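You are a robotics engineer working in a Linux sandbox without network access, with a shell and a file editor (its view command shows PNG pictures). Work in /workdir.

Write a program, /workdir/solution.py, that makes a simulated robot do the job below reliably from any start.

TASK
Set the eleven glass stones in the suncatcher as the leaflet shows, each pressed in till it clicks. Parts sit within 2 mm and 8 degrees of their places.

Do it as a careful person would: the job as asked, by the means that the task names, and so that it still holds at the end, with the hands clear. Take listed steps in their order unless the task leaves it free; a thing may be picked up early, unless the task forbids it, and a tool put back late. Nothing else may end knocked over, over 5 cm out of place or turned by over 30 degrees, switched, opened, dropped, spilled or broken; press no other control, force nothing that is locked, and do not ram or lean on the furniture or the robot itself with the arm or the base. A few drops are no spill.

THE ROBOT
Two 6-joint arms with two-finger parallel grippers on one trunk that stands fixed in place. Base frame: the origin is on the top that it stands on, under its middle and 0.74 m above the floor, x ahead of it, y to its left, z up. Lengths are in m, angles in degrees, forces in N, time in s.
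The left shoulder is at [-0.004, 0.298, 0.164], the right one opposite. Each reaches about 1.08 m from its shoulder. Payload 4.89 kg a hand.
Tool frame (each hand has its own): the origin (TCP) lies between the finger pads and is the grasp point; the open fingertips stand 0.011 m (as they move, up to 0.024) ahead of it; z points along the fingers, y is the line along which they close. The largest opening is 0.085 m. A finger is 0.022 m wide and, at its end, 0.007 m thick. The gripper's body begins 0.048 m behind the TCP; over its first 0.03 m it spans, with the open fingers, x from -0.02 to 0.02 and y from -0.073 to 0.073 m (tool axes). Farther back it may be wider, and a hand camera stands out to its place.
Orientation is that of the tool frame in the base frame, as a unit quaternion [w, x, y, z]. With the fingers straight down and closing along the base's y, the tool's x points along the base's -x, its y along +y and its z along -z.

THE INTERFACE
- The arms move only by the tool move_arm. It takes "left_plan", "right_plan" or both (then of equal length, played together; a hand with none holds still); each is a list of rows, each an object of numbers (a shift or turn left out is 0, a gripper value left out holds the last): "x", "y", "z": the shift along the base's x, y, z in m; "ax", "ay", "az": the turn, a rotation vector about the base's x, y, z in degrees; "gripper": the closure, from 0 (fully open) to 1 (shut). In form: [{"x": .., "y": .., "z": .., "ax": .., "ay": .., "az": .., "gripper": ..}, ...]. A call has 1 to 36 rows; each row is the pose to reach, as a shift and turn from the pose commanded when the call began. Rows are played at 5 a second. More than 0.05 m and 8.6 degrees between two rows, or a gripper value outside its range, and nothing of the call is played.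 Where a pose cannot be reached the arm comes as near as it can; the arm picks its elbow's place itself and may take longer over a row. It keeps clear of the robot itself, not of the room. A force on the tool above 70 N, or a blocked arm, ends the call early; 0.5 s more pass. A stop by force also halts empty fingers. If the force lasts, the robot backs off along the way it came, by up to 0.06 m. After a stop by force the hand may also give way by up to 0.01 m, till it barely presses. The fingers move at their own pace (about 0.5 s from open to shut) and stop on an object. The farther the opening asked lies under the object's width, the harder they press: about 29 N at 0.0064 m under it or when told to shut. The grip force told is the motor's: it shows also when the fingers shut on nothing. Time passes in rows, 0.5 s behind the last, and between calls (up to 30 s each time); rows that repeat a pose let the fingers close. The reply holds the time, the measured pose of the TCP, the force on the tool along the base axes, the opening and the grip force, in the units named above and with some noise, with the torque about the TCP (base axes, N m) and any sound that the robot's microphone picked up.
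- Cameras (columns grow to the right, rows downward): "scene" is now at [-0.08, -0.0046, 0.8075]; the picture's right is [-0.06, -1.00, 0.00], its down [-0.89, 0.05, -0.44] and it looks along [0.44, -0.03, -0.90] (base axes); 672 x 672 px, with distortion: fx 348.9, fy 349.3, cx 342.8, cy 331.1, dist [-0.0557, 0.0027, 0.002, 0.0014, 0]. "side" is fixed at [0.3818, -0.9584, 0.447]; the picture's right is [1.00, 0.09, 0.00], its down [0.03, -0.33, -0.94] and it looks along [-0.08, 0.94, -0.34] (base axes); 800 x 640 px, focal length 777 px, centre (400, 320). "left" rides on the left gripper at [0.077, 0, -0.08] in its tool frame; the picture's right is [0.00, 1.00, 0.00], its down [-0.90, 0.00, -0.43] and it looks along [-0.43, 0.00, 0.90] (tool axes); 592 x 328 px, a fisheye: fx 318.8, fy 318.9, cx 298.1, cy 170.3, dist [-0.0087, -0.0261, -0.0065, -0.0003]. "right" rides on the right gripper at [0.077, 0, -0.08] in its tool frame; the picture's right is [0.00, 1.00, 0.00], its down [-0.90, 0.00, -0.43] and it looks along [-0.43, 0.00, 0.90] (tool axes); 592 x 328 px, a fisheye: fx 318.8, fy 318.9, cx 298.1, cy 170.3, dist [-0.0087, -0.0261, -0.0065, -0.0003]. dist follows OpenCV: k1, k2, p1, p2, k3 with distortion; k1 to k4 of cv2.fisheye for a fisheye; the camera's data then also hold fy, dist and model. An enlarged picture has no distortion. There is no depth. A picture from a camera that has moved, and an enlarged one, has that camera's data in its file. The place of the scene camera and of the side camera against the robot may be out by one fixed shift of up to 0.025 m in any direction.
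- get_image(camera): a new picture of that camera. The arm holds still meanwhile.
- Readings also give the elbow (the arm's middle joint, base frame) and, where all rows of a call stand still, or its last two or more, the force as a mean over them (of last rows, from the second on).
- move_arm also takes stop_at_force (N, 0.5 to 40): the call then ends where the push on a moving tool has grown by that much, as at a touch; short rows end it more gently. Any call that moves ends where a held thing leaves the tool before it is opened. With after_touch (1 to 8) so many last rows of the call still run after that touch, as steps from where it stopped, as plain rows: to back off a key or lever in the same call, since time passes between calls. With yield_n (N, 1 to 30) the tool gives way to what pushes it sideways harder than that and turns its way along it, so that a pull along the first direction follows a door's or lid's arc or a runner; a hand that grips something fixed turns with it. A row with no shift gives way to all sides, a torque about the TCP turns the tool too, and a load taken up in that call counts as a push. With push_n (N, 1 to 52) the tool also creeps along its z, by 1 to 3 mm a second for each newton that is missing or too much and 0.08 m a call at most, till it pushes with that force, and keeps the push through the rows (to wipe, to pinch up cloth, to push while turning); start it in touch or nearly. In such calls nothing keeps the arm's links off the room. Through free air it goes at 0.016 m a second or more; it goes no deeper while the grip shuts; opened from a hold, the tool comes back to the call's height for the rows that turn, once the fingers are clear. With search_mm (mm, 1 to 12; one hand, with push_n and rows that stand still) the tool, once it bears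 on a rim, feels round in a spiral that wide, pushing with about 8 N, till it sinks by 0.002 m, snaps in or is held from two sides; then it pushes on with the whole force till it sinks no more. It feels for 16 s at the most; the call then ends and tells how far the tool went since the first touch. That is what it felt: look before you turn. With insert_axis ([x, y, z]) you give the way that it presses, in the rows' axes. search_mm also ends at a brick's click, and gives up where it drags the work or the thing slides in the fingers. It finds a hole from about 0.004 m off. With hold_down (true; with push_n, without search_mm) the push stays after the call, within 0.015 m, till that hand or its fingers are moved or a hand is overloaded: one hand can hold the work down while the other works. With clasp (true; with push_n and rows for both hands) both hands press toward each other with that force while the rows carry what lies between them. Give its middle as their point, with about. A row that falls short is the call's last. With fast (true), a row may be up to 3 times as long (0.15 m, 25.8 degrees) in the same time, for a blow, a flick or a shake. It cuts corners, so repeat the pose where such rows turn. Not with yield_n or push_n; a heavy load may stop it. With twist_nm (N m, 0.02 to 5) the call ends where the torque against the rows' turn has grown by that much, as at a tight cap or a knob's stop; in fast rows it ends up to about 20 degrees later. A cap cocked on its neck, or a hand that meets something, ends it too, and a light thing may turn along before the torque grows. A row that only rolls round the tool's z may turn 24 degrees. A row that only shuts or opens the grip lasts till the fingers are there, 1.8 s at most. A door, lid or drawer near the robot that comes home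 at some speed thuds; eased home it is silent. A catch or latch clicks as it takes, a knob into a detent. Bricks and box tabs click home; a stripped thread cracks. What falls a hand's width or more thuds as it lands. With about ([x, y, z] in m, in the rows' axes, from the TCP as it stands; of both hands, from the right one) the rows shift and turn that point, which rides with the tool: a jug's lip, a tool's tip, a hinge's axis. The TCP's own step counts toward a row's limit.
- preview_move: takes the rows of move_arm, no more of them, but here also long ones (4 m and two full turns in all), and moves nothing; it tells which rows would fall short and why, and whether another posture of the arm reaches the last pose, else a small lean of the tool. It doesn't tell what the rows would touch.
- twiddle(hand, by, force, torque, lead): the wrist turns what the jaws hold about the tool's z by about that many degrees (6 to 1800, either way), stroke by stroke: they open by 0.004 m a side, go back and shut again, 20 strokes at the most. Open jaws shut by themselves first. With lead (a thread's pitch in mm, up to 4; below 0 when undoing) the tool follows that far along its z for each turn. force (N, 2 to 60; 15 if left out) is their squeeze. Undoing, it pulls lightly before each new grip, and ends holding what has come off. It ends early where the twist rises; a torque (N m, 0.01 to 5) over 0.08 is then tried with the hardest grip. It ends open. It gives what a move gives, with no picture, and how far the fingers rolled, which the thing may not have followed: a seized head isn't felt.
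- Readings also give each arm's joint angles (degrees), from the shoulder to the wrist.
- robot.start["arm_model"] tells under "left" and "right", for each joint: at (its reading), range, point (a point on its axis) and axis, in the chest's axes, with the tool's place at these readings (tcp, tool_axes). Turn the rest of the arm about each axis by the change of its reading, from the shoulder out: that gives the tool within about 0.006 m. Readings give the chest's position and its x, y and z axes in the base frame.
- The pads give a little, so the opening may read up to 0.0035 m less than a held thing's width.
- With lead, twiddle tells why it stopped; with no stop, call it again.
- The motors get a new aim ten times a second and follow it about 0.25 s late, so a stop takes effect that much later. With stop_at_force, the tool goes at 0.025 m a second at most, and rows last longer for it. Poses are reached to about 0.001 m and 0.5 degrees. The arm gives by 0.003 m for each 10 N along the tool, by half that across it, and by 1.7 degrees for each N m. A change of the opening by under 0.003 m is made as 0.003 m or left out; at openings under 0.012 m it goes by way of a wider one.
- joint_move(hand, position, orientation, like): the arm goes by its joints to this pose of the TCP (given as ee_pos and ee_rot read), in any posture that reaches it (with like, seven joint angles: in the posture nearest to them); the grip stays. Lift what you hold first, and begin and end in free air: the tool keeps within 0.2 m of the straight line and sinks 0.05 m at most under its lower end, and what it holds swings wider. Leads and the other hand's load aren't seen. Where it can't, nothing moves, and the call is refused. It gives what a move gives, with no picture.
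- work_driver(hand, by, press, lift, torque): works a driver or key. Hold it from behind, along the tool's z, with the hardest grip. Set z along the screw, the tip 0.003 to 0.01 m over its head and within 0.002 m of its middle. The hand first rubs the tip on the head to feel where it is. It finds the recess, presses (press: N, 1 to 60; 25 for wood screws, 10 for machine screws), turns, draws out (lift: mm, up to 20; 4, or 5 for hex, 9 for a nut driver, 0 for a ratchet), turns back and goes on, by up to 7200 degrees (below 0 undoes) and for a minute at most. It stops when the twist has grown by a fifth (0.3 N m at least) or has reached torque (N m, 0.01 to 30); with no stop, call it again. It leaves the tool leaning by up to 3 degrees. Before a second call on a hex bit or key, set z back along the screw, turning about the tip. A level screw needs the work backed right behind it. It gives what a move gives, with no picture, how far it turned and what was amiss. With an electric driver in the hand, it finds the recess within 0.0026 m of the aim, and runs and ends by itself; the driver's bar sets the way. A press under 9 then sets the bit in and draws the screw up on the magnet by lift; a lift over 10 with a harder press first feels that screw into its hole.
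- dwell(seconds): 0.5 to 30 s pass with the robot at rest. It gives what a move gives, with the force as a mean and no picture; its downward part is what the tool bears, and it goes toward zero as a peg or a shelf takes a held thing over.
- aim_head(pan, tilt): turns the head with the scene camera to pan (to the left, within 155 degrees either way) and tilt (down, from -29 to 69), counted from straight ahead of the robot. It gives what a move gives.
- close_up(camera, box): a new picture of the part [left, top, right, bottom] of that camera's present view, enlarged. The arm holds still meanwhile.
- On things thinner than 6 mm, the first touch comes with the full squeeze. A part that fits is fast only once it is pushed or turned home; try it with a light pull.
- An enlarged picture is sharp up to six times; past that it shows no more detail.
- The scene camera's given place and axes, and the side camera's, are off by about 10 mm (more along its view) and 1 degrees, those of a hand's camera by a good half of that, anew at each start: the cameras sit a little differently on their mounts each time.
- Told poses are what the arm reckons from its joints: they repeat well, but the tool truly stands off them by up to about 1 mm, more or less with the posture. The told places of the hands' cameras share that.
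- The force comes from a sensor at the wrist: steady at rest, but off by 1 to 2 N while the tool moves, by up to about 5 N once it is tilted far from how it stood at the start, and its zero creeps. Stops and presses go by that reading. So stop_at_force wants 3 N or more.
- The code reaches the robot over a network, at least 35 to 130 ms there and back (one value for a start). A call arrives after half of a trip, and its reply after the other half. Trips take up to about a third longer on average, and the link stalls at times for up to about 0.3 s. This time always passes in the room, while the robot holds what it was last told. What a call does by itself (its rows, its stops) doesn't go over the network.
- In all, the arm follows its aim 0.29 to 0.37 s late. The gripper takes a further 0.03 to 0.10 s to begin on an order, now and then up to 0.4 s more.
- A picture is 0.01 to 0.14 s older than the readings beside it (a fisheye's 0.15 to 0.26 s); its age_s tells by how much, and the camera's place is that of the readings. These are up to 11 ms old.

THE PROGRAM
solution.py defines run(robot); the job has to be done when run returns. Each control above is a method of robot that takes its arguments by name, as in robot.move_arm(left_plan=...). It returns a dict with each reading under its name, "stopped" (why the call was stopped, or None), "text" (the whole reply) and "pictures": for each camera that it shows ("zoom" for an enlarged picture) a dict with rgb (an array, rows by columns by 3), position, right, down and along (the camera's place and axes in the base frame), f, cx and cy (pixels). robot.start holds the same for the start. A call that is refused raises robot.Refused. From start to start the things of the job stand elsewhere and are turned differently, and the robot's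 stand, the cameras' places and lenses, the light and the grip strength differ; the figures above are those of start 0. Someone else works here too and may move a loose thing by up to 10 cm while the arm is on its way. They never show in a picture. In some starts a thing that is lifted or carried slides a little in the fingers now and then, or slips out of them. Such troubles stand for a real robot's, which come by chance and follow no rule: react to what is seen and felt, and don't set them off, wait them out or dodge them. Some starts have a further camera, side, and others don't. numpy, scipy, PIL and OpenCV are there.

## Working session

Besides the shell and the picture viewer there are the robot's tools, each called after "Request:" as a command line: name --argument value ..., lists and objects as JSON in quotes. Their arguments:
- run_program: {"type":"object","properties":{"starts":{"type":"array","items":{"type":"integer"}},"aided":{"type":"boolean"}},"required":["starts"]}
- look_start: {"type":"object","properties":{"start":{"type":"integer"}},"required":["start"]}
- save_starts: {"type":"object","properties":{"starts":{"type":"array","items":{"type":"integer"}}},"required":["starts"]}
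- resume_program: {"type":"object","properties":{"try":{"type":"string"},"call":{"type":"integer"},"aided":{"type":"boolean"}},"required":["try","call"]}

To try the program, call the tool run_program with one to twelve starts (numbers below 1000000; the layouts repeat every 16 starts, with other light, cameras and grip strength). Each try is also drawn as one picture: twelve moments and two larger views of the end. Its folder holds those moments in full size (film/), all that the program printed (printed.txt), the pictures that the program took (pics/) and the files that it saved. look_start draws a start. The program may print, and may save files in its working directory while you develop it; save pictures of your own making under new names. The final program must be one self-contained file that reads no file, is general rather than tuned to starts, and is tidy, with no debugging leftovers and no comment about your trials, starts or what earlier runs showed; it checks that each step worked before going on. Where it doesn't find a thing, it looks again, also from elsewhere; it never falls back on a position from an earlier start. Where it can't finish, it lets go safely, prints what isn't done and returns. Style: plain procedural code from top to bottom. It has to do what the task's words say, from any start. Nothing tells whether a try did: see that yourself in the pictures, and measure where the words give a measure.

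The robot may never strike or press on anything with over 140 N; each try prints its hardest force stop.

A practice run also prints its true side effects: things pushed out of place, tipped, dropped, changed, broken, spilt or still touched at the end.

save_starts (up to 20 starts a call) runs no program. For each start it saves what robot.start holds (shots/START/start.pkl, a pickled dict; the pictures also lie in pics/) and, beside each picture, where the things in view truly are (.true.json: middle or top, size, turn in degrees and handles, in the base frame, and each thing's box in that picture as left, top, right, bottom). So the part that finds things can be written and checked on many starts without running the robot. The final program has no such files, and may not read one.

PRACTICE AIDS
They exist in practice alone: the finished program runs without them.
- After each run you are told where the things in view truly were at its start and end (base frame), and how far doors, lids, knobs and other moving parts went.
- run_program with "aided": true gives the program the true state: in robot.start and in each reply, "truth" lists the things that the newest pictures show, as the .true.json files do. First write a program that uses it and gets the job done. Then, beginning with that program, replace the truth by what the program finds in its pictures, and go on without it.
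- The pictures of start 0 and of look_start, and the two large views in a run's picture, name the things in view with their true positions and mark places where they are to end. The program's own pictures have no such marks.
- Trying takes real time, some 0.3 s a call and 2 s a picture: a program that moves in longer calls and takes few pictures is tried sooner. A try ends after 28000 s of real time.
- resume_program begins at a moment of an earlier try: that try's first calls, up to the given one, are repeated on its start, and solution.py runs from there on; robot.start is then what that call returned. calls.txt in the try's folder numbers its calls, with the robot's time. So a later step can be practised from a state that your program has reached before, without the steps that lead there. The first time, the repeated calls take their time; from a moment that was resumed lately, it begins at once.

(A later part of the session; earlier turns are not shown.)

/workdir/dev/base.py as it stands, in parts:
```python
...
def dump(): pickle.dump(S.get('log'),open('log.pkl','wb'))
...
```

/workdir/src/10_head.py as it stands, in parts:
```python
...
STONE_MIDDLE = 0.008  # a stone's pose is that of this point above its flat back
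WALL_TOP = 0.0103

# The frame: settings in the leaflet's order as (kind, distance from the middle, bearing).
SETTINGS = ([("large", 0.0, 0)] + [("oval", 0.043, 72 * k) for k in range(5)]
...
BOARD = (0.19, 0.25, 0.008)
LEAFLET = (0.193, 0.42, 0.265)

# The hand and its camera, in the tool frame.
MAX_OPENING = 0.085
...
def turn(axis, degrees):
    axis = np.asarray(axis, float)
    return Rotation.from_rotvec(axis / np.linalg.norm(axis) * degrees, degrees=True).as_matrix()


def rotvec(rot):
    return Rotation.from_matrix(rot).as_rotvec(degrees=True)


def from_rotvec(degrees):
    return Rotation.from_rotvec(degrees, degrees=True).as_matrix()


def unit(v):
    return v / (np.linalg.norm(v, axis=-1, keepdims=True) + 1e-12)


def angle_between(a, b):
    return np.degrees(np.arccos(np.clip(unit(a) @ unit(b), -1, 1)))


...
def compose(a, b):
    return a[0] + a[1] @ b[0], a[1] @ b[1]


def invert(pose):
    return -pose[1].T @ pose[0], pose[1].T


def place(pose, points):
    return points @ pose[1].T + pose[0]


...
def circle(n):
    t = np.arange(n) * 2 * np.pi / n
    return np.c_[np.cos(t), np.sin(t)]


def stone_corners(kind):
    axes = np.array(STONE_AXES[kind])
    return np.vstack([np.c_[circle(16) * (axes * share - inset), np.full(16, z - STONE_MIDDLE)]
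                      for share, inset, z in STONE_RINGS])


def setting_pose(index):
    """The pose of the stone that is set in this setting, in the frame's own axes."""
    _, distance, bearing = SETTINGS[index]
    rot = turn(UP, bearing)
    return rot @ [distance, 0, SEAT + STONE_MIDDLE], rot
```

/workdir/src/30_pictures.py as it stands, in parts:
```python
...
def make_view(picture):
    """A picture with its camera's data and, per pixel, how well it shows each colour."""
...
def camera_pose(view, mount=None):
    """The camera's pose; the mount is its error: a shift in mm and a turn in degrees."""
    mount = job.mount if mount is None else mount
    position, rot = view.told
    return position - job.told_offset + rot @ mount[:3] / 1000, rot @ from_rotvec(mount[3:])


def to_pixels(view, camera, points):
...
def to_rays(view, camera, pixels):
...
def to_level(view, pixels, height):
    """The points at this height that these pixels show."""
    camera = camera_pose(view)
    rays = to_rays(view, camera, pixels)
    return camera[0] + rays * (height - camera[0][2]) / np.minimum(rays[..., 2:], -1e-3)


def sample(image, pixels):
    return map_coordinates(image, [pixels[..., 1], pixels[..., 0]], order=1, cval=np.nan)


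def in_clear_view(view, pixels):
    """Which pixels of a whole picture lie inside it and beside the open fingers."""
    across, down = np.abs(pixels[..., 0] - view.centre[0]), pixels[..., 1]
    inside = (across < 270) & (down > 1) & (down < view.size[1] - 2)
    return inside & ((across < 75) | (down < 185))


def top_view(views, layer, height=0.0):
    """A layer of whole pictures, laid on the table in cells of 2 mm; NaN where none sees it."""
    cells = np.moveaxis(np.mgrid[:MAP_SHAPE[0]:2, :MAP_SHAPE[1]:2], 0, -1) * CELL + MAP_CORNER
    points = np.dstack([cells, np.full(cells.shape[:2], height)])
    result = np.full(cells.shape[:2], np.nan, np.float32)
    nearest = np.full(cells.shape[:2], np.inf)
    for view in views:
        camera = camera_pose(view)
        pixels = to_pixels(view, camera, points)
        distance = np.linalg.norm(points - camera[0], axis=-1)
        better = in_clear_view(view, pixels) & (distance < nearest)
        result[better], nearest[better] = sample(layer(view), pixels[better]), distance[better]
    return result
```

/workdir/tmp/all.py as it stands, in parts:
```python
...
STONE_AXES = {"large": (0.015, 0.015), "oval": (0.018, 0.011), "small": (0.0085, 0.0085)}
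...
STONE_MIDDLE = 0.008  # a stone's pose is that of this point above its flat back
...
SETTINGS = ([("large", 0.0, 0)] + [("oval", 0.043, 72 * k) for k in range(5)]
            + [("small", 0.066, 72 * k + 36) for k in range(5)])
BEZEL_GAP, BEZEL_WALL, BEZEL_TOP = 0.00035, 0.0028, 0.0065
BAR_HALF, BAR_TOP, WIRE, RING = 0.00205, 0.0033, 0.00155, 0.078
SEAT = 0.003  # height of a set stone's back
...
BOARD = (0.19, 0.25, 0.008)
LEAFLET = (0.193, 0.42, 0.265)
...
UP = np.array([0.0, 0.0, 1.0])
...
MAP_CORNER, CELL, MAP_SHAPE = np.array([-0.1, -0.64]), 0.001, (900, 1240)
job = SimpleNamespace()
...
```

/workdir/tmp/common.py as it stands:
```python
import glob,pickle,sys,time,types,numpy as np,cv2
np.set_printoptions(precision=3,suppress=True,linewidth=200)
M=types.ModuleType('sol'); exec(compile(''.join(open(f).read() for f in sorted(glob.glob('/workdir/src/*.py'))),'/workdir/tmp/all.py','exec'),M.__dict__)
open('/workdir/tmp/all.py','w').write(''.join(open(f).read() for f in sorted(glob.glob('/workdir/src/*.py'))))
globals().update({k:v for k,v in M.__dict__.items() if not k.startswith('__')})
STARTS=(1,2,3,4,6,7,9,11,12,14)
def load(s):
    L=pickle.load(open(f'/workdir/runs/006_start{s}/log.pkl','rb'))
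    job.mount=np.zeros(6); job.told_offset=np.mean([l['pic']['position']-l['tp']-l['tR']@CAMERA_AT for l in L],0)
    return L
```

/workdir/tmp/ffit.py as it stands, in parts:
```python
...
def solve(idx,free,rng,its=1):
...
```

View /workdir/tmp/a.png

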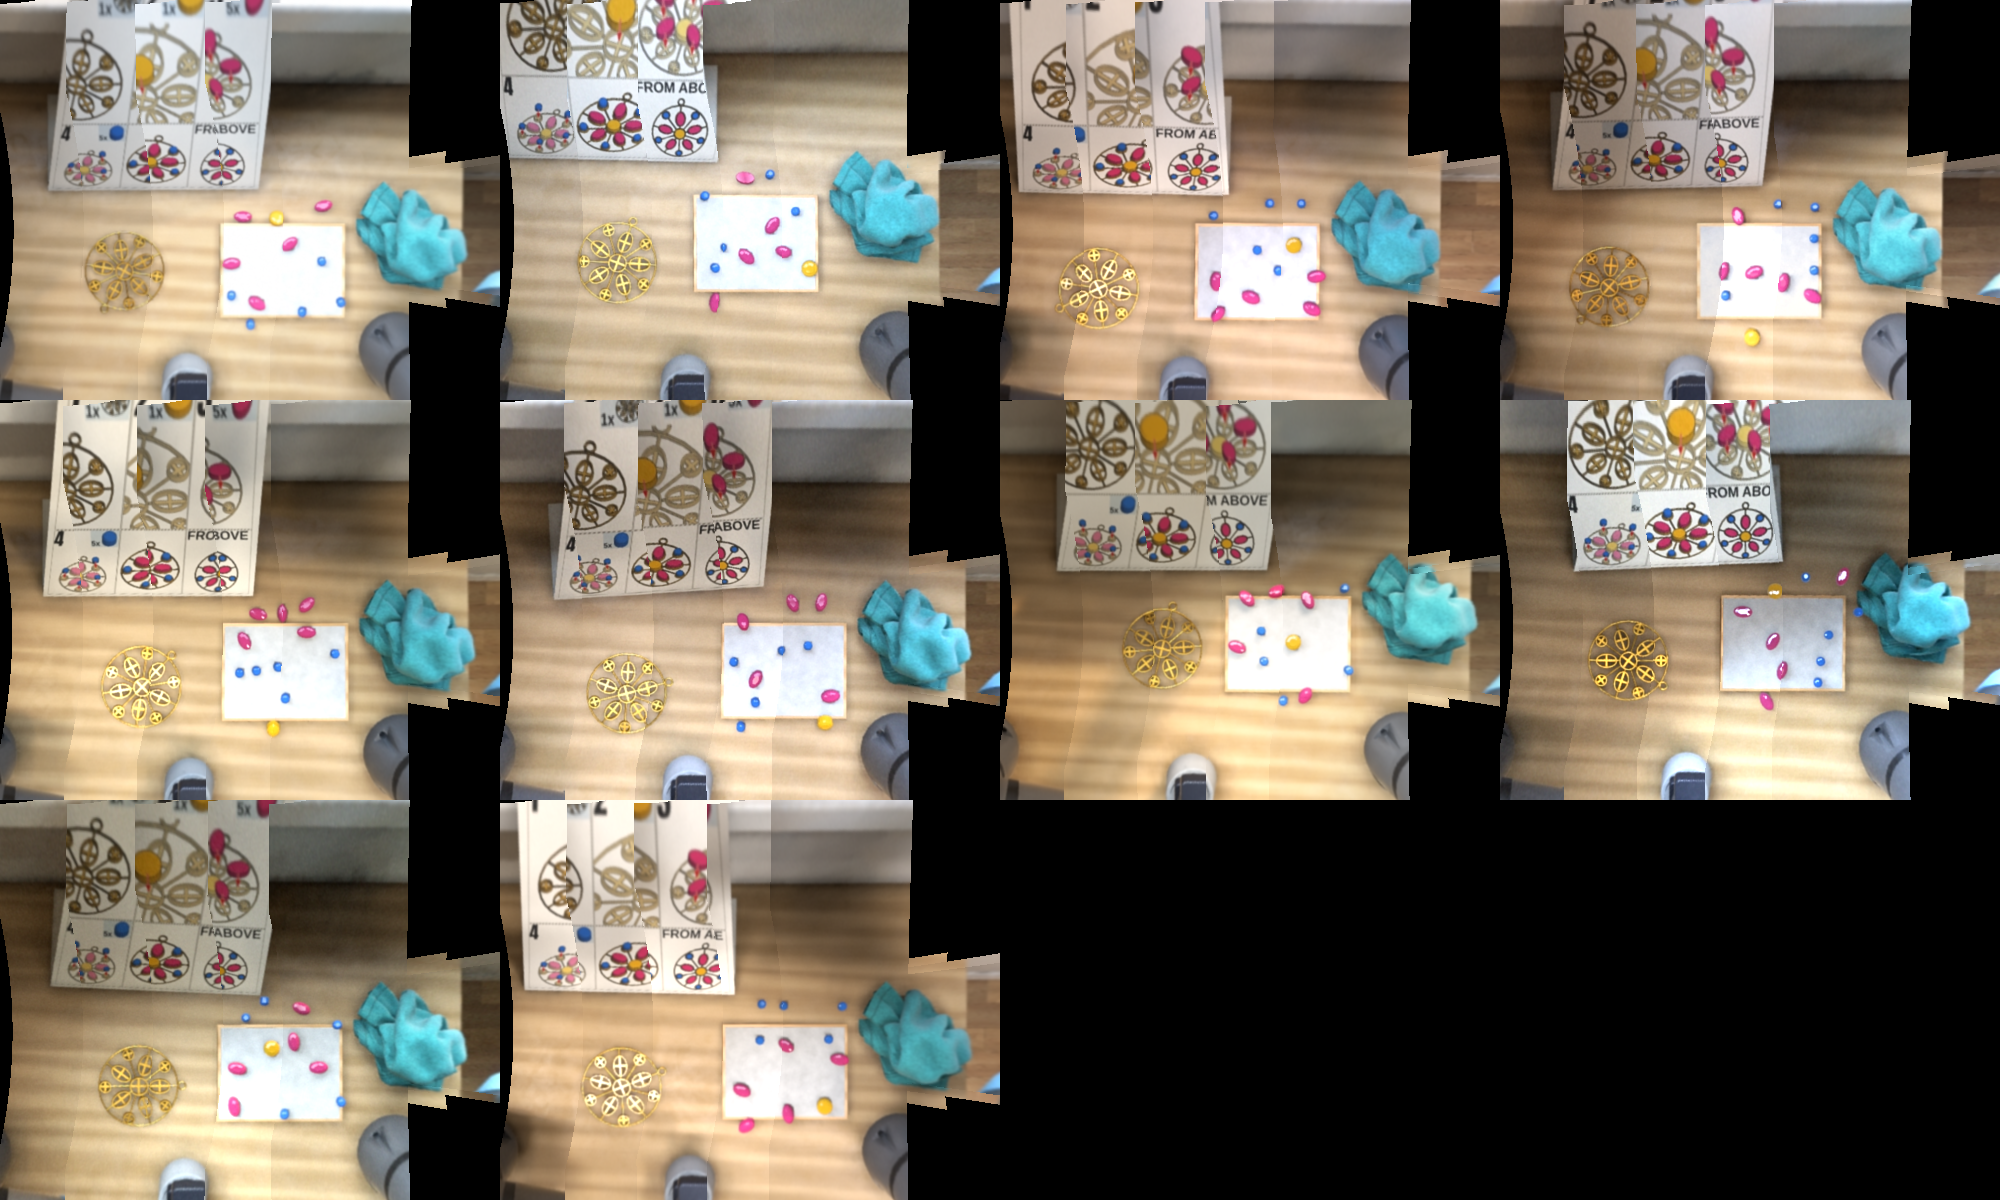

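```bash
cd /workdir; python3 - <<'E'
s=open('src/30_pictures.py').read()
i=s.index('def in_clear_view')
s=s[:i]+'''def in_clear_view(view, pixels):
    """Which pixels lie inside the picture and, in a whole one, beside the fingers."""
    inside = ((pixels > 1) & (pixels < view.size - 2)).all(axis=-1)
    if view.dist is None:
        return inside
    across = np.abs(pixels[..., 0] - view.centre[0])
    return inside & (across < 270) & (pixels[..., 1] < 185)


def grid(corner, shape, cell):
    return np.moveaxis(np.mgrid[:shape[0], :shape[1]], 0, -1) * cell + corner


def top_view(views, layer, cells, height):
    """A layer of the pictures, laid flat on these cells; NaN where no picture shows them."""
    points = np.dstack([cells, np.full(cells.shape[:2], height)])
    result = np.full(cells.shape[:2], np.nan, np.float32)
    nearest = np.full(cells.shape[:2], np.inf)
    for view in views:
        camera = camera_pose(view)
        pixels = to_pixels(view, camera, points)
        distance = np.linalg.norm(points - camera[0], axis=-1)
        better = in_clear_view(view, pixels) & (distance < nearest)
        result[better], nearest[better] = sample(layer(view), pixels[better]), distance[better]
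    return result


def best_match(image, cells, reach, pattern, yaws, method):
    """Slide and turn pattern(x, y) over a top view. Gives the best score and (x, y, yaw)."""
    cell = cells[1, 0, 0] - cells[0, 0, 0]
    half = round(reach / cell)
    patch = grid(-half * cell, (2 * half + 1, 2 * half + 1), cell)
    best = (-np.inf, None)
    for yaw in yaws:
        local = patch @ turn(UP, yaw)[:2, :2]
        scores = cv2.matchTemplate(image, pattern(local[..., 0], local[..., 1]).astype(np.float32), method)
        row, column = np.unravel_index(np.argmax(scores), scores.shape)
        if scores[row, column] > best[0]:
            best = (scores[row, column], np.r_[cells[row + half, column + half], yaw])
    return best

'''
open('src/30_pictures.py','w').write(s)
E
cat > src/40_frame.py <<'E'

# ---------------------------------------------------------------- seeing the frame

def frame_height(x, y, filled):
    """The top of the frame and its set stones at points in its own axes; 0 where it is open."""
    radius = np.hypot(x, y)
    top = np.where(np.abs(radius - RING) < WIRE, 2 * WIRE, 0.0)
    for index, (kind, distance, bearing) in enumerate(SETTINGS):
        cos, sin = np.cos(np.radians(bearing)), np.sin(np.radians(bearing))
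        u, v = cos * x + sin * y - distance, cos * y - sin * x
        a, b = STONE_AXES[kind]
        inner = np.hypot(u / (a + BEZEL_GAP), v / (b + BEZEL_GAP)) < 1
        outer = np.hypot(u / (a + BEZEL_WALL), v / (b + BEZEL_WALL)) < 1
        if distance:
            spoke = (np.abs(v) < WIRE) & (u > -distance) & (radius > 0.018) & (radius < RING)
            top = np.where(spoke & ~outer, np.maximum(top, 2 * WIRE), top)
        top = np.where(outer & ~inner, BEZEL_TOP, top)
        top = np.where(inner & (np.minimum(np.abs(u), np.abs(v)) < BAR_HALF), BAR_TOP, top)
        if index in filled:
            top = np.where(inner, SEAT + 2 * STONE_MIDDLE, top)
    return top


def frame_edges():
    """Points on the frame's walls: x, y, the outward normal, bottom, top, and a wire's radius."""
    rows = []

    def add(points, normals, bearing, low, high, radius=0.0):
        rot = turn(UP, bearing)[:2, :2]
        normals = unit(np.broadcast_to(normals, points.shape))
        rows.append(np.c_[points @ rot.T, normals @ rot.T, np.tile([low, high, radius], (len(points), 1))])

    along_bar = np.r_[np.linspace(-0.9, -0.35, 4), np.linspace(0.35, 0.9, 4)][:, None]
    for kind, distance, bearing in SETTINGS:
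        middle, ring = np.array([distance, 0]), circle(48)
        outer, inner = np.add(STONE_AXES[kind], BEZEL_WALL), np.add(STONE_AXES[kind], BEZEL_GAP)
        add(middle + ring * outer, ring * outer[::-1], bearing, 0, BEZEL_TOP)
        add(middle + ring * inner, -ring * inner[::-1], bearing, 0, BEZEL_TOP - 0.0003)
        for side in np.array([[1, 0], [-1, 0], [0, 1], [0, -1]]):
            add(middle + along_bar * side[::-1] * inner + side * BAR_HALF, side, bearing, 0, BAR_TOP)
        if kind == "small":
            spoke = np.c_[np.linspace(0.021, 0.052, 10), np.zeros(10)]
            for side in (-1, 1):
                add(spoke, [0, side], bearing, WIRE, WIRE, WIRE)
    for side in (-1, 1):
        add(circle(130) * RING, circle(130) * side, 0, WIRE, WIRE, WIRE)
    return np.vstack(rows)


def frame_outline(edges, eye):
    """Where these walls end against the table as seen from eye, and the way out from there."""
    points, normals = edges[:, [0, 1, 4]], np.c_[edges[:, 2:4], np.zeros(len(edges))]
    sight = eye - points
    points[:, 2] = np.where((sight * normals).sum(axis=1) > 0, edges[:, 4], edges[:, 5])
    outward = unit(np.cross(np.cross(UP, normals), sight))
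    return points + outward * edges[:, 6:], outward


def frame_pose(frame):
    """The frame's pose from its x, y, z in mm and its yaw."""
    return frame[:3] / 1000, turn(UP, frame[3])


def match_frame_edges(view, frame, reach, relief):
    """Look for each visible edge within reach (mm) of where it should be."""
    camera = compose(invert(frame_pose(frame)), camera_pose(view))
    edges = frame_edges()
    points, outward = frame_outline(edges, camera[0])
    beside, pixels = points + 0.0008 * outward, to_pixels(view, camera, points)
    visible = in_clear_view(view, pixels)
    sight = (camera[0] - beside) / (camera[0] - beside)[:, 2:]
    for z in np.r_[0.0002:0.007:0.001, 0.009:0.02:0.002]:
        cells = (beside + sight * (z - beside[:, 2:]))[:, :2] / 0.0004 + len(relief) // 2
        visible &= map_coordinates(relief, cells.T, order=0) < z
    per_mm = (to_pixels(view, camera, beside) - pixels) / 0.8
    steps = np.linspace(-reach, reach, 41)
    level = np.median(view.gold[np.abs(view.gold) < 0.3]) + 0.2
    values = sample(view.gold, pixels[:, None] + per_mm[:, None] * steps[:, None]) - level
    falls = (values[:, :-1] > 0) & (values[:, 1:] <= 0)
    nearest = np.where(falls, np.abs(steps[:-1]), np.inf).argmin(axis=1)
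    found = np.flatnonzero(visible & falls.any(axis=1))
    before, after = values[found, nearest[found]], values[found, nearest[found] + 1]
    shift = steps[nearest[found]] + (steps[1] - steps[0]) * before / (before - after)
    per_mm = per_mm[found]
    return SimpleNamespace(view=view, edges=edges[found], expected=visible.sum(),
                           pixels=pixels[found] + per_mm * shift[:, None],
                           gauge=per_mm / (per_mm ** 2).sum(axis=1, keepdims=True))


def fit_frame(views, frame, with_mount=False):
    """Fit the frame's pose, and on request the camera's mount, to the edges in close views.

    Gives the pose and the share of the expected edges that lie where the fit puts them.
    """
    cells = grid(-0.09, (451, 451), 0.0004)
    relief = frame_height(cells[..., 0], cells[..., 1], job.filled)

    def errors(x, matches):
        mount = x[4:] if with_mount else job.mount
        parts = []
        for m in matches:
            camera = compose(invert(frame_pose(x[:4])), camera_pose(m.view, mount))
            pixels = to_pixels(m.view, camera, frame_outline(m.edges, camera[0])[0])
            parts.append(((pixels - m.pixels) * m.gauge).sum(axis=1))
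        priors = [np.full(400, x[2]), x[4:7] / 30, x[7:] / 3] if with_mount else [np.full(4, x[2] / 2)]
        return np.concatenate(parts + priors)

    x = np.r_[frame, job.mount] if with_mount else np.array(frame)
    for reach in (3, 3, 2, 1.5, 1):
        matches = [match_frame_edges(view, x[:4], reach, relief) for view in views]
        x = least_squares(errors, x, args=(matches,), loss="soft_l1", f_scale=reach / 8, max_nfev=8).x
        if with_mount:
            job.mount = x[4:]
    close = np.abs(errors(x, matches)[:sum(len(m.edges) for m in matches)]) < 0.35
    return x[:4], close.sum() / max(sum(m.expected for m in matches), 150)


def spot_frame(views, cells, heights, yaws):
    """The frame's rough pose by its pattern, with the height at which the pattern fits best."""
    def layer(view):
        stones = np.maximum(view.colour["oval"], view.colour["small"]) if len(job.filled) > 1 else 0
        return np.clip(np.maximum(view.gold - 0.1, stones), 0, 0.4)

    def pattern(x, y):
        return cv2.GaussianBlur(np.float32(frame_height(x, y, job.filled) > 0), (0, 0), 0.8)

    beside_leaflet = leaflet_height(cells) == 0
    found = []
    for height in heights:
        image = np.nan_to_num(top_view(views, layer, cells, height + 0.004)) * beside_leaflet
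        image = image + np.float32(0.02 * (np.indices(image.shape).sum(axis=0) % 2))
        score, (x, y, yaw) = best_match(image, cells, 0.088, pattern, yaws, cv2.TM_CCOEFF_NORMED)
        found.append((score, np.array([x * 1000, y * 1000, height * 1000, yaw])))
    return max(found, key=lambda item: item[0])


def calibrate(views, frame):
    """Find the camera's mount and the frame's pose together from close views all round."""
    cells = grid(frame[:2] / 1000 - 0.13, (131, 131), 0.002)
    marks = np.c_[circle(8) * 0.05, np.zeros(8)]
    pixels = []
    for view in views:
        _, seen = spot_frame([view], cells, np.arange(-0.015, 0.016, 0.005), frame[3] + np.arange(-8, 9, 2))
        pixels.append(to_pixels(view, camera_pose(view), place(frame_pose(seen), marks)))

    def errors(x):
        points = place(frame_pose(x[:4]), marks)
        parts = [(to_pixels(view, camera_pose(view, x[4:]), points) - seen).ravel() * 200 / view.f
                 for view, seen in zip(views, pixels)]
        return np.concatenate(parts + [np.full(20, x[2]), x[4:7] / 8, x[7:] / 0.5])

    x = least_squares(errors, np.r_[frame, job.mount], loss="soft_l1").x
    job.mount = x[4:]
    frame, _ = fit_frame(views, x[:4], with_mount=True)
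    return fit_frame(views, frame, with_mount=True)

E
cat > src/50_map.py <<'E'

# ---------------------------------------------------------------- the map of the table

def table_cells():
    return grid(MAP_CORNER, np.floor_divide(MAP_SHAPE, 2), 2 * CELL)


def in_axes_of(spot, cells):
    """The x and y of cells in the axes of a thing that stands at (x, y, yaw)."""
    return np.moveaxis((cells - spot[:2]) @ turn(UP, spot[2])[:2, :2], -1, 0)


def contrast(inside, outside):
    return inside / inside.sum() - outside / outside.sum()


def find_board_and_leaflet(views):
    """Both are pale rectangles on the wood. The leaflet's spot is the middle of its front edge."""
    cells = table_cells()
    warmth = top_view(views, lambda view: view.logs[..., 0] - view.logs[..., 2], cells, 0.004)
    gold = top_view(views, lambda view: view.gold, cells, 0.004)
    wood = np.median(warmth[(warmth > 0.25) & (np.abs(gold) < 0.25)])
    pale = np.nan_to_num(np.clip(1 - warmth / wood, 0, 1), nan=0.3).astype(np.float32)
    printed = np.maximum(pale, np.abs(gold) > 0.35)

    def leaflet(x, y):
        past_end = np.abs(y) - LEAFLET[1] / 2
        front = contrast((x > 0) & (x < 0.012) & (past_end < 0), (x < 0) & (x > -0.012) & (past_end < 0))
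        face = contrast((x > 0) & (x < 0.1) & (past_end < 0), (x < 0) & (x > -0.03) & (past_end < 0))
        ends = contrast((x > 0) & (x < 0.05) & (past_end < 0) & (past_end > -0.02),
                        (x > 0) & (x < 0.05) & (past_end > 0) & (past_end < 0.02))
        return (front + face + ends) / 3

    def board(x, y):
        past_edge = np.maximum(np.abs(x) - BOARD[0] / 2, np.abs(y) - BOARD[1] / 2) + 0.004
        return (contrast((past_edge < 0) & (past_edge > -0.008), (past_edge > 0) & (past_edge < 0.008))
                + contrast(past_edge < 0, (past_edge > 0) & (past_edge < 0.02))) / 2

    leaflet_score, job.leaflet = best_match(printed, cells, 0.24, leaflet, np.arange(-20, 21), cv2.TM_CCORR)
    board_score, job.board = best_match(pale, cells, 0.16, board, np.arange(-10, 11), cv2.TM_CCORR)
    return leaflet_score, board_score


def leaflet_height(cells):
    """The leaflet leans back from its front edge. Given with a margin."""
    x, y = in_axes_of(job.leaflet, cells)
    ramp = np.clip((x + 0.004) * 1.5, 0, LEAFLET[2] + 0.01)
    return np.where((np.abs(y) < LEAFLET[1] / 2 + 0.005) & (x < LEAFLET[0] + 0.04), ramp, 0.0)

E
cat > tmp/t2.py <<'E'
from common import *
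out={}
for s in STARTS:
    L=load(s); V=[make_view(l['pic']) for l in L[:10]]; t=time.time(); job.filled=set()
    sc=find_board_and_leaflet(V[:5]); t1=time.time()
    score,fr=spot_frame(V[:5],table_cells(),[-.01,0,.01],np.arange(0,72,3)); t2=time.time()
    fr2,q=calibrate(V[5:],fr); t3=time.time()
    sc=find_board_and_leaflet(V[:5])
    T={x['name']:x for x in L[0]['start']}; f=T['suncatcher frame']; F=np.array(f['centre'])-turn(UP,f['yaw']+90)@[.008,0,0]
    lf=T['leaflet']; lp=np.array(lf['centre'])+turn(UP,lf['yaw']+90)@[-.0965,0,0]
    print(s,np.round(sc,2),'leaf err',(job.leaflet[:2]-lp[:2])*1000,job.leaflet[2]-lf['yaw']-90,'board',job.board,'spot %.2f'%score,'err',fr2[:2]-F[:2]*1000,'%.1f'%((fr2[3]-f['yaw']-90+36)%72-36),'q %.2f'%q,job.mount.round(1),'t %.1f %.1f %.1f'%(t1-t,t2-t1,t3-t2))
    print('     ',[ (lambda r:((r[0]-fr2).round(2).tolist(),round(float(r[1]),2)))(fit_frame([v],fr2+[1.5,-1,0,1])) for v in V[5:]], round(fit_frame(V[9:],fr2+[15,-10,0,10])[1],2))
    out[s]=(job.mount,fr2,job.leaflet,job.board)
pickle.dump(out,open('tmp/cal.pkl','wb'))
E
python3 tmp/t2.py
```

```text
1 [0.62 0.73] leaf err [-0.5 -0. ] 0.0 board [ 0.218 -0.19   0.   ] spot 0.80 err [ 1.1   -0.586] -0.2 q 0.48 [ 4.3  3.6 -4.1 -0.3 -0.2 -0.5] t 0.6 0.9 2.5
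      [([-0.08, -0.06, 0.22, -0.03], 0.56), ([-0.0, -0.05, -0.22, 0.0], 0.48), ([-0.03, 0.16, 0.19, 0.02], 0.61), ([-0.0, 0.07, -0.07, 0.08], 0.42), ([0.08, 0.05, 0.13, 0.04], 0.4)] 0.03
2 [0.57 0.71] leaf err [-1.515 -3.684] 0.0 board [ 0.268 -0.14   0.   ] spot 0.86 err [-0.182  0.084] -0.3 q 0.78 [-4.2  7.2  8.6  0.3 -0.3  0.4] t 0.5 0.9 3.4
      [([0.09, 0.11, 0.03, 0.0], 0.84), ([-0.14, -0.06, -0.0, -0.02], 0.82), ([-0.01, 0.12, 0.27, 0.05], 0.83), ([0.05, -0.16, 0.1, -0.02], 0.78), ([0.0, -0.01, -0.14, -0.01], 0.72)] 0.06
3 [0.59 0.76] leaf err [-1.515  1.316] 0.0 board [ 0.218 -0.14   0.   ] spot 0.69 err [ 0.892 -0.496] -0.1 q 0.73 [ 3.2  0.   5.1 -0.2 -0.1 -0.6] t 0.5 0.9 3.0
      [([0.1, 0.11, 0.21, 0.04], 0.77), ([-0.17, -0.07, -0.16, -0.07], 0.74), ([-0.01, 0.18, 0.11, 0.07], 0.71), ([-0.02, -0.14, 0.34, -0.0], 0.8), ([-0.06, -0.04, -0.05, -0.05], 0.73)] 0.05
4 [0.55 0.73] leaf err [-0.515 -2.316] 0.0 board [ 0.216 -0.14   0.   ] spot 0.75 err [-0.529  0.404] 0.7 q 0.62 [ 5.   2.8  2.6  0.6 -0.5 -0.5] t 0.6 0.8 2.6
      [([0.01, -0.06, 0.07, 0.06], 0.67), ([-0.01, -0.05, 0.01, -0.03], 0.65), ([-0.02, 0.16, 0.3, 0.0], 0.71), ([-0.01, -0.04, 0.32, -0.02], 0.55), ([0.04, -0.05, -0.24, -0.02], 0.6)] 0.04
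6 [0.59 0.83] leaf err [-2.5 -2. ] 0.0 board [ 0.216 -0.19   0.   ] spot 0.77 err [-1.522  0.405] 0.3 q 0.71 [-3.3 -3.8  4.7 -0.1  0.3  0.4] t 0.5 0.8 2.4
      [([-0.01, 0.15, 0.09, 0.06], 0.76), ([0.08, -0.12, 0.39, -0.05], 0.78), ([-0.02, 0.18, 0.23, 0.05], 0.75), ([0.15, -0.09, 0.01, -0.01], 0.77), ([0.07, -0.07, -0.29, -0.05], 0.72)] 0.05
7 [0.52 0.81] leaf err [-0.735 -0.269] 0.0 board [ 0.22 -0.19  0.  ] spot 0.80 err [-0.318 -0.032] -0.5 q 0.72 [-1.9  2.8  0.3  0.2  0.4  0.2] t 0.5 0.9 2.6
      [([-0.07, -0.07, 0.27, 0.02], 0.79), ([0.07, -0.0, -0.12, -0.09], 0.77), ([-0.02, 0.1, 0.09, -0.01], 0.79), ([-0.03, 0.05, 0.08, 0.03], 0.68), ([0.06, 0.03, -0.07, 0.04], 0.63)] 0.04
9 [0.64 0.69] leaf err [-2.5 -2. ] 0.0 board [ 0.268 -0.19   0.   ] spot 0.82 err [ 0.207 -0.324] 0.7 q 0.63 [-1.1 -5.2 -1.9  0.3  0.  -1. ] t 0.5 0.8 2.8
      [([-0.1, 0.07, 0.25, 0.06], 0.72), ([0.05, -0.11, 0.05, -0.06], 0.76), ([-0.03, 0.2, 0.19, 0.04], 0.72), ([0.17, -0.04, 0.24, -0.05], 0.49), ([-0.05, -0.03, -0.07, -0.04], 0.6)] 0.05
11 [0.84 0.83] leaf err [-0.632 -0.95 ] -1.0 board [ 0.268 -0.19   0.   ] spot 0.80 err [0.505 0.289] -0.4 q 0.70 [-3.2  2.8  1.  -0.  -0.1 -0.1] t 0.6 0.9 2.5
      [([-0.09, -0.09, -0.07, 0.04], 0.72), ([0.0, -0.08, -0.1, -0.04], 0.73), ([-0.0, 0.11, 0.08, 0.03], 0.74), ([0.02, 0.01, 0.23, 0.01], 0.75), ([-0.12, 0.03, 0.11, -0.04], 0.63)] 0.04
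12 [0.47 0.75] leaf err [-2.559 -1.368] 0.0 board [ 0.218 -0.19   0.   ] spot 0.85 err [0.167 0.52 ] -0.4 q 0.62 [ 4.8  3.   6.3 -0.6 -0.2 -0.1] t 0.5 0.9 2.6
      [([-0.0, -0.05, -0.02, 0.03], 0.66), ([-0.07, -0.06, -0.11, -0.02], 0.64), ([-0.03, 0.2, 0.25, 0.05], 0.71), ([-0.06, -0.08, 0.3, -0.05], 0.57), ([0.07, -0.09, -0.05, -0.06], 0.58)] 0.05
14 [0.67 0.71] leaf err [-2.515  2.316] 0.0 board [ 0.216 -0.19   0.   ] spot 0.59 err [-1.141  0.461] -0.4 q 0.59 [ 3.7  3.2 -1.2  0.5 -0.3 -0. ] t 0.5 0.9 2.4
      [([0.0, 0.05, 0.13, 0.04], 0.6), ([0.14, -0.09, 0.5, -0.08], 0.58), ([-0.03, 0.15, 0.18, 0.03], 0.54), ([0.13, -0.0, -0.12, -0.03], 0.7), ([-0.03, -0.08, -0.09, 0.0], 0.6)] 0.05
```

```bash
cd /workdir
cat > src/45_stones.py <<'E'

# ---------------------------------------------------------------- seeing the stones

def set_stones():
    """The kinds and poses of the stones that are set."""
    return [(SETTINGS[i][0], compose(frame_pose(job.frame), setting_pose(i))) for i in sorted(job.filled)]


def disc(radius):
    size = 2 * max(round(radius), 1) + 1
    return cv2.getStructuringElement(cv2.MORPH_ELLIPSE, (size, size))


def colour_mask(view, kind, per_mm):
    """The pixels of this kind of stone. Brass is told from yellow glass by its thin parts."""
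    mask = np.uint8(view.colour[kind] > 0)
    if kind == "large":
        mask = np.uint8(view.colour[kind] > 0.3 if view.dist is not None else mask)
        mask = cv2.morphologyEx(mask, cv2.MORPH_CLOSE, disc(0.4 * per_mm))
        mask = cv2.morphologyEx(mask, cv2.MORPH_OPEN, disc(2.2 * per_mm))
    return mask


def hidden_by_leaflet(camera, point):
    line = point + np.linspace(0, 1, 200)[:, None] * (camera[0] - point)
    return bool((leaflet_height(line[:, :2]) > line[:, 2]).any())


def spot_stones(views):
    """The loose stones in whole pictures, each with its kind, rough place and footprint."""
    seen = []
    for view in views:
        camera = camera_pose(view)
        taken = np.zeros(view.gold.shape, np.uint8)
        for kind, pose in set_stones():
            corners = to_pixels(view, camera, place(pose, stone_corners(kind)))
            cv2.fillConvexPoly(taken, cv2.convexHull(np.int32(np.round(corners))), 1)
        free = 1 - cv2.dilate(taken, disc(2))
        for kind, (a, b) in STONE_AXES.items():
            mask = colour_mask(view, kind, view.f / 1000 / camera[0][2]) & free
            for contour in cv2.findContours(mask, cv2.RETR_EXTERNAL, cv2.CHAIN_APPROX_NONE)[0]:
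                pixels = cv2.convexHull(contour)[:, 0].astype(float)
                rough = to_level(view, pixels.mean(axis=0), STONE_MIDDLE)
                if len(pixels) < 5 or not in_clear_view(view, pixels).all() or not on_table(rough):
                    continue
                height = height_at(job.ground, rough[None], limit=BOARD[2])[0] + STONE_MIDDLE
                footprint = to_level(view, pixels, height)[:, :2]
                middle, sides, _ = cv2.minAreaRect(np.float32(footprint))
                share = cv2.contourArea(np.float32(footprint)) / (np.pi * a * b)
                point = np.r_[middle, height]
                if 0.4 < share < 4 and min(sides) > 0.009 and not hidden_by_leaflet(camera, point):
                    seen.append(SimpleNamespace(kind=kind, at=point, footprint=footprint, share=share,
                                                slant=angle_between(camera[0] - point, UP)))
    stones = []
    for stone in sorted(seen, key=lambda s: s.slant):
        if stone.slant < 45 and all(other.kind != stone.kind or np.linalg.norm(other.at - stone.at) > 0.016
                                    for other in stones):
            stones.append(stone)
    return stones


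def tangent_planes(view, kind, near, others):
    """Planes through the camera that touch the outline of the stone near this point.

    Parts of the outline that run into other stones or out of the picture are left out.
    Gives rows of (outward normal, offset), or None if no such stone is in the picture.
    """
    camera = camera_pose(view)
    middle = to_pixels(view, camera, near)
    per_mm = view.f / 1000 / np.linalg.norm(near - camera[0])
    pixels = grid(0, view.gold.shape, 1)[..., ::-1]
    distance = np.linalg.norm(pixels - middle, axis=-1) / per_mm
    own = distance < 1000 * STONE_AXES[kind][0] + 16
    for other in others:
        own &= distance * per_mm < np.linalg.norm(pixels - to_pixels(view, camera, other), axis=-1)
    mask = colour_mask(view, kind, per_mm)
    count, labels = cv2.connectedComponents(mask & own)
    votes = np.bincount(labels[distance < 1000 * STONE_AXES[kind][0]], minlength=count + 1)[1:]
    if votes.max() < 40 * per_mm ** 2:
        return None
    blob = np.uint8(labels == 1 + votes.argmax())
    outline = np.vstack(cv2.findContours(blob, cv2.RETR_EXTERNAL, cv2.CHAIN_APPROX_NONE)[0])[:, 0]
    foreign = (mask > 0) & ~own
    for name in {"oval", "small"} - {kind}:
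        foreign |= view.colour[name] > 0.35
    foreign[[0, -1]] = foreign[:, [0, -1]] = True
    foreign = cv2.dilate(np.uint8(foreign), disc(0.8 * per_mm))
    outward = circle(64)
    touch = outline[(outline @ outward.T).argmax(axis=0)]
    usable = foreign[touch[:, 1], touch[:, 0]] == 0
    if usable.sum() < 20:
        return None
    touch, outward = touch[usable].astype(float), outward[usable]
    sideways = outward[:, ::-1] * [1, -1]
    normals = unit(np.cross(to_rays(view, camera, touch), to_rays(view, camera, touch + sideways)))
    normals *= np.sign((normals * to_rays(view, camera, touch + outward)).sum(axis=1, keepdims=True))
    return np.c_[normals, normals @ camera[0]]


def fit_stone(kind, planes, positions, rots, stiffness):
    """Move the stone from each of these poses till it touches the planes.

    stiffness (6 by 6, on the shift in mm and the turn in degrees) holds it to where it began.
    Gives the poses and their misfits in mm. An outline that falls short of the stone, as
    where it glints or is partly hidden, counts for less than one that reaches past it.
    """
    corners, normals = stone_corners(kind), planes[:, :3]
    start_positions, start_rots = positions, rots
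    for scale in np.geomspace(2, 0.15, 30):
        touching = corners[(normals @ rots @ corners.T).argmax(axis=2)] @ rots.transpose(0, 2, 1)
        gaps = (((touching + positions[:, None]) * normals).sum(axis=2) - planes[:, 3]) * 1000 + OUTLINE_BLUR
        weights = 1 / (1 + (gaps / np.where(gaps > 0, scale, 2 * scale)) ** 2)
        slopes = np.dstack([np.broadcast_to(normals, touching.shape),
                            np.radians(np.cross(touching, normals)) * 1000])
        weighted = (slopes * weights[..., None]).transpose(0, 2, 1)
        moved = np.c_[(positions - start_positions) * 1000, rotvec(rots @ start_rots.transpose(0, 2, 1))]
        steps = -np.linalg.solve(weighted @ slopes + stiffness + 0.01 * np.eye(6),
                                 weighted @ gaps[..., None] + stiffness @ moved[..., None])[..., 0]
        positions, rots = positions + steps[:, :3] / 1000, from_rotvec(steps[:, 3:]) @ rots
    return positions, rots, np.minimum(np.abs(gaps), np.where(gaps > 0, 0.8, 2)).mean(axis=1)


def lying_pose(kind, planes, near):
    """How a loose stone lies: its pose and the misfit. It has to rest on something."""
    leans = [np.eye(3), turn([1, 0, 0], 180)] + [turn([*axis, 0], tilt) for axis in circle(8)
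                                                 for tilt in (30, 90, 130)]
    spins = (0, 45, 90, 135) if kind == "oval" else (0, 11)
    rots = np.array([lean @ turn(UP, spin) for lean in leans for spin in spins])
    positions, rots, misfits = fit_stone(kind, planes, np.tile(near, (len(rots), 1)), rots, np.zeros((6, 6)))
    doubts = []
    for position, rot in zip(positions, rots):
        corners = place((position, rot), stone_corners(kind))
        lowest = corners[:, 2].min()
        doubts.append(0.04 * min(abs(lowest), abs(lowest - BOARD[2]), 0.003) * 1000
                      + 0.015 * (angle_between(rot[:, 2], UP) > 6))
    best = np.argmin(misfits + doubts)
    return (positions[best], rots[best]), misfits[best]

E
cat >> src/50_map.py <<'E'

def on_table(point):
    return 0.05 < point[0] < 0.7 and abs(point[1]) < 0.58 and all(
        np.linalg.norm(point[:2] - centre) > radius for centre, radius, _ in ROBOT_PARTS)


def height_at(heights, points, limit=np.inf):
    cells = np.clip(np.round((points[:, :2] - MAP_CORNER) / CELL).astype(int), 0, np.subtract(MAP_SHAPE, 1))
    return np.minimum(heights[cells[:, 0], cells[:, 1]], limit)


def map_ground(views):
    """The heights of all that stays where it is: board, leaflet, cloths and the robot's own feet."""
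    cells = table_cells()
    x, y = in_axes_of(job.board, cells)
    heights = BOARD[2] * ((np.abs(x) < BOARD[0] / 2 + 0.001) & (np.abs(y) < BOARD[1] / 2 + 0.001))
    dyed = top_view(views, lambda view: view.logs[..., 1:].max(axis=2) - view.logs[..., 0], cells, 0.005) > 0.3
    cloth = cv2.morphologyEx(np.uint8(dyed), cv2.MORPH_OPEN, disc(8))
    heaps = np.minimum(cv2.distanceTransform(cloth, cv2.DIST_L2, 5) * 2 * CELL * 1.5, 0.125)
    heights = np.maximum.reduce([heights, heaps, leaflet_height(cells)])
    for centre, radius, top in ROBOT_PARTS:
        heights[np.linalg.norm(cells - centre, axis=-1) < radius] = top
    job.ground = np.kron(heights, np.ones((2, 2))).astype(np.float32)

E
python3 - <<'E'
s=open('/workdir/src/10_head.py').read()
s=s.replace('WALL_TOP = 0.0103\n','WALL_TOP = 0.0103\nOUTLINE_BLUR = 0.0  # mm by which a stone looks larger than it is\n')
s=s.replace("LEAFLET = (0.193, 0.42, 0.265)\n","LEAFLET = (0.193, 0.42, 0.265)\nROBOT_PARTS = [((0.03, 0.0), 0.05, 0.8), ((0.06, -0.42), 0.085, 0.3)]  # (centre, radius, top)\n")
open('/workdir/src/10_head.py','w').write(s)
E
cat > tmp/t3.py <<'E'
from common import *
cal=pickle.load(open('tmp/cal.pkl','rb'))
KN={'large round stone':'large','oval stone':'oval','small round stone':'small'}
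for s in STARTS:
    L=load(s); V=[make_view(l['pic']) for l in L]; job.filled=set(); job.mount,job.frame,job.leaflet,job.board=cal[s]
    t=time.time(); map_ground(V[:5]); st=spot_stones(V[:5]); t=time.time()-t
    T=[x for x in L[0]['start'] if x['name'] in KN]
    e=[min([np.linalg.norm(x.at[:2]-y['centre'][:2]) for x in st if x.kind==KN[y['name']]]+[9])*1000 for y in T]
    print(s,len(st),'err',np.round(e,1),'share',np.round([min(x.share for x in st),max(x.share for x in st)],2),'%.1fs'%t)
    for i in range(10,len(L),2):
        y=L[i]['stone']; k=KN[y['name']]; near=np.array(y['centre'])+[.002,-.002,0]
        oth=[x.at for x in st if x.kind==k and np.linalg.norm(x.at-near)>.015]
        t=time.time(); P=[tangent_planes(v,k,near,oth) for v in V[i:i+2]]
        if any(p is None for p in P): print('    none',k); continue
        (p,R),m=lying_pose(k,np.vstack(P),near); t=time.time()-t
        c=place((p,R),stone_corners(k)); pl=np.vstack(P); g=((c@pl[:,:3].T).max(0)-pl[:,3])*1000
        print('    %-5s n %d err %s tilt %.0f (%d) yaw %.1f low %.2f misfit %.3f bias %.2f %.1fs'%(k,len(pl),((p-y['centre'])*1000).round(1),angle_between(R[:,2],UP),y['tilt'],(np.degrees(np.arctan2(R[1,0],R[0,0]))-y['yaw']+90)%180-90 if k=='oval' else 0,c[:,2].min()*1000,m,np.median(g),t))
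E
python3 tmp/t3.py
```

```text
1 10 err [9000.     0.4    0.8    0.3    0.5    0.2    1.1    1.1    0.5    0.8    1.5] share [0.9  1.03] 0.3s
    large n 128 err [ 0.5 -0.9  0.1] tilt 24 (21) yaw 0.0 low -1.15 misfit 0.261 bias 0.14 0.1s
    oval  n 128 err [ 0.4 -0.7  0.2] tilt 1 (0) yaw 1.3 low 7.94 misfit 0.142 bias 0.08 0.1s
    oval  n 128 err [ 1.  -1.1  0.6] tilt 1 (0) yaw 0.6 low 0.51 misfit 0.116 bias 0.06 0.1s
    small n 128 err [ 0.5 -0.4  0.2] tilt 3 (0) yaw 0.0 low -0.12 misfit 0.179 bias 0.06 0.1s
2 11 err [5.6 1.5 1.3 1.  1.3 2.1 1.5 1.9 1.4 1.4 1.4] share [0.43 1.07] 0.2s
    oval  n 128 err [-0.4 -0.3 -1.6] tilt 179 (180) yaw -0.1 low -1.51 misfit 0.085 bias 0.06 0.1s
    large n 128 err [-0.5  0.4 -1.3] tilt 36 (0) yaw 0.0 low -0.22 misfit 0.472 bias 0.50 0.1s
    oval  n 128 err [-0.2 -0.3  0.1] tilt 2 (0) yaw 0.2 low 7.63 misfit 0.112 bias 0.05 0.1s
    small n 128 err [-0.2 -0.4 -0. ] tilt 1 (0) yaw 0.0 low 7.87 misfit 0.043 bias 0.01 0.1s
3 11 err [4.1 2.  1.3 2.7 2.  1.5 0.9 1.5 1.5 1.6 1.3] share [0.41 1.15] 0.2s
    large n 128 err [ 0.2 -1.3 -6.4] tilt 169 (0) yaw 0.0 low 0.67 misfit 0.491 bias 0.61 0.1s
    oval  n 128 err [ 0.5  0.1 -0.1] tilt 1 (0) yaw -0.8 low 7.68 misfit 0.090 bias 0.03 0.1s
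    oval  n 128 err [0.4 0.3 0.1] tilt 0 (0) yaw 0.5 low 7.97 misfit 0.101 bias 0.04 0.1s
    small n 128 err [0.4 0.3 0.4] tilt 2 (0) yaw 0.0 low 8.17 misfit 0.105 bias 0.08 0.1s
4 10 err [9000.     2.     1.3    0.8    0.8    1.1    1.2    2.3    1.8    1.8    1.1] share [0.81 1.04] 0.3s
    oval  n 128 err [-0.3  0.5  1.1] tilt 16 (16) yaw 0.1 low 0.58 misfit 0.180 bias 0.01 0.1s
    large n 128 err [ 0.6 -1.1 -0.5] tilt 5 (0) yaw 0.0 low -1.64 misfit 0.401 bias 0.27 0.1s
    oval  n 128 err [-0.   0.5  0.3] tilt 2 (0) yaw 0.8 low 7.90 misfit 0.151 bias 0.03 0.1s
    small n 128 err [-0.1  0.4  0.8] tilt 1 (0) yaw 0.0 low 8.69 misfit 0.123 bias 0.04 0.1s
6 11 err [4.1 2.1 2.  2.8 2.  1.6 1.9 1.6 1.1 1.  2. ] share [0.71 1.06] 0.2s
    large n 128 err [-1.5  0.1  0.4] tilt 21 (19) yaw 0.0 low -0.17 misfit 0.355 bias 0.18 0.1s
    oval  n 128 err [-1.2 -0.3 -0.4] tilt 0 (0) yaw -0.8 low -0.45 misfit 0.092 bias 0.06 0.1s
    oval  n 128 err [-1.2  0.  -0.1] tilt 2 (0) yaw -0.4 low 7.52 misfit 0.106 bias 0.09 0.1s
    small n 128 err [-1.6 -0.2 -0.2] tilt 2 (0) yaw 0.0 low 7.54 misfit 0.068 bias 0.05 0.1s
7 11 err [1.2 1.  1.  0.9 0.5 1.3 1.2 1.9 0.9 0.8 1.9] share [0.65 1.11] 0.2s
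    oval  n 128 err [ 0.1 -0.5 -0.2] tilt 34 (33) yaw -1.5 low -0.27 misfit 0.085 bias 0.02 0.1s
    large n 128 err [-0.5  0.1  0.6] tilt 35 (32) yaw 0.0 low -0.23 misfit 0.260 bias 0.17 0.1s
    oval  n 128 err [0.1 0.1 0.4] tilt 1 (0) yaw -0.6 low 0.25 misfit 0.148 bias 0.05 0.1s
    small n 128 err [0.2 0.  0.7] tilt 2 (0) yaw 0.0 low 0.44 misfit 0.082 bias 0.05 0.1s
9 11 err [5.  1.5 1.6 1.2 2.  2.1 1.2 2.  1.2 1.9 1.4] share [0.41 1.05] 0.2s
    oval  n 128 err [ 0.5 -0.2  0.8] tilt 27 (27) yaw 1.0 low 0.16 misfit 0.117 bias 0.07 0.1s
    oval  n 128 err [-0.3  0.3  0.6] tilt 31 (27) yaw -0.3 low -0.28 misfit 0.158 bias 0.07 0.1s
    large n 128 err [-0.1  0.8 -0.9] tilt 38 (0) yaw 0.0 low 0.03 misfit 0.481 bias 0.51 0.1s
    small n 128 err [ 0.3  0.1 -0.1] tilt 1 (0) yaw 0.0 low 7.82 misfit 0.147 bias 0.12 0.1s
11 10 err [9000.     0.9    0.5    1.2    1.7    1.8    1.9    0.7    0.7    1.     1.1] share [0.9  1.16] 0.2s
    small n 128 err [-0.4 -0.4 -1.1] tilt 179 (180) yaw 0.0 low -0.95 misfit 0.068 bias -0.01 0.1s
    large n 128 err [-2.3  0.8 -3.3] tilt 151 (24) yaw 0.0 low -0.73 misfit 0.411 bias 0.29 0.1s
    oval  n 128 err [-0.4 -0.1  0.4] tilt 1 (0) yaw -0.6 low 8.02 misfit 0.116 bias 0.07 0.1s
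    small n 128 err [-0.5 -0.1  0.3] tilt 1 (0) yaw 0.0 low 8.15 misfit 0.052 bias 0.02 0.1s
12 11 err [5.2 0.7 1.4 1.2 0.5 1.1 1.4 1.1 1.9 1.9 1.1] share [0.43 1.05] 0.2s
    small n 128 err [-0.1  0.4 -0.2] tilt 89 (90) yaw 0.0 low -0.72 misfit 0.181 bias 0.11 0.1s
    large n 128 err [ 0.5  1.5 -1.1] tilt 35 (0) yaw 0.0 low 0.09 misfit 0.405 bias 0.23 0.1s
    oval  n 128 err [0.3 0.5 0.1] tilt 2 (0) yaw 1.0 low 7.65 misfit 0.076 bias 0.06 0.1s
    small n 128 err [ 0.7  0.7 -0.5] tilt 2 (0) yaw 0.0 low 7.29 misfit 0.117 bias 0.05 0.1s
14 11 err [3.  1.  1.3 1.1 2.4 1.6 2.  1.5 2.2 1.4 1.7] share [0.53 1.07] 0.2s
    oval  n 128 err [-1.2 -0.1  0.2] tilt 25 (22) yaw 0.2 low -0.35 misfit 0.127 bias 0.02 0.1s
    none large
    oval  n 128 err [-0.9  0.5  0.2] tilt 3 (0) yaw -0.8 low 7.59 misfit 0.137 bias 0.09 0.1s
    small n 128 err [-0.9  0.1 -0.3] tilt 3 (0) yaw 0.0 low 7.30 misfit 0.118 bias 0.08 0.1s
```

```bash
cd /workdir; cat > tmp/t4.py <<'E'
from common import *
cal=pickle.load(open('tmp/cal.pkl','rb'))
ims=[]
for s in (1,2,3,4,6,9,11,12):
    L=load(s); job.mount=cal[s][0]
    for l in L[10:]:
        if 'large' in l['stone']['name']:
            v=make_view(l['pic']); c=to_pixels(v,camera_pose(v),np.array(l['stone']['centre'])).astype(int)
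            f=lambda im:cv2.getRectSubPix(im,(270,270),(float(c[0]),float(c[1])))
            g=cv2.applyColorMap(np.uint8(np.clip((v.gold+.2)*160,0,255)),cv2.COLORMAP_TURBO)[...,::-1].copy()
            ims.append(np.vstack([f(l['pic']['rgb']),f(g)]))
cv2.imwrite('tmp/a.png',cv2.resize(np.vstack([np.hstack(ims[:8]),np.hstack(ims[8:])]),None,fx=.8,fy=.8,interpolation=cv2.INTER_AREA)[...,::-1])
E
python3 tmp/t4.py
```

```text
(no output)
```

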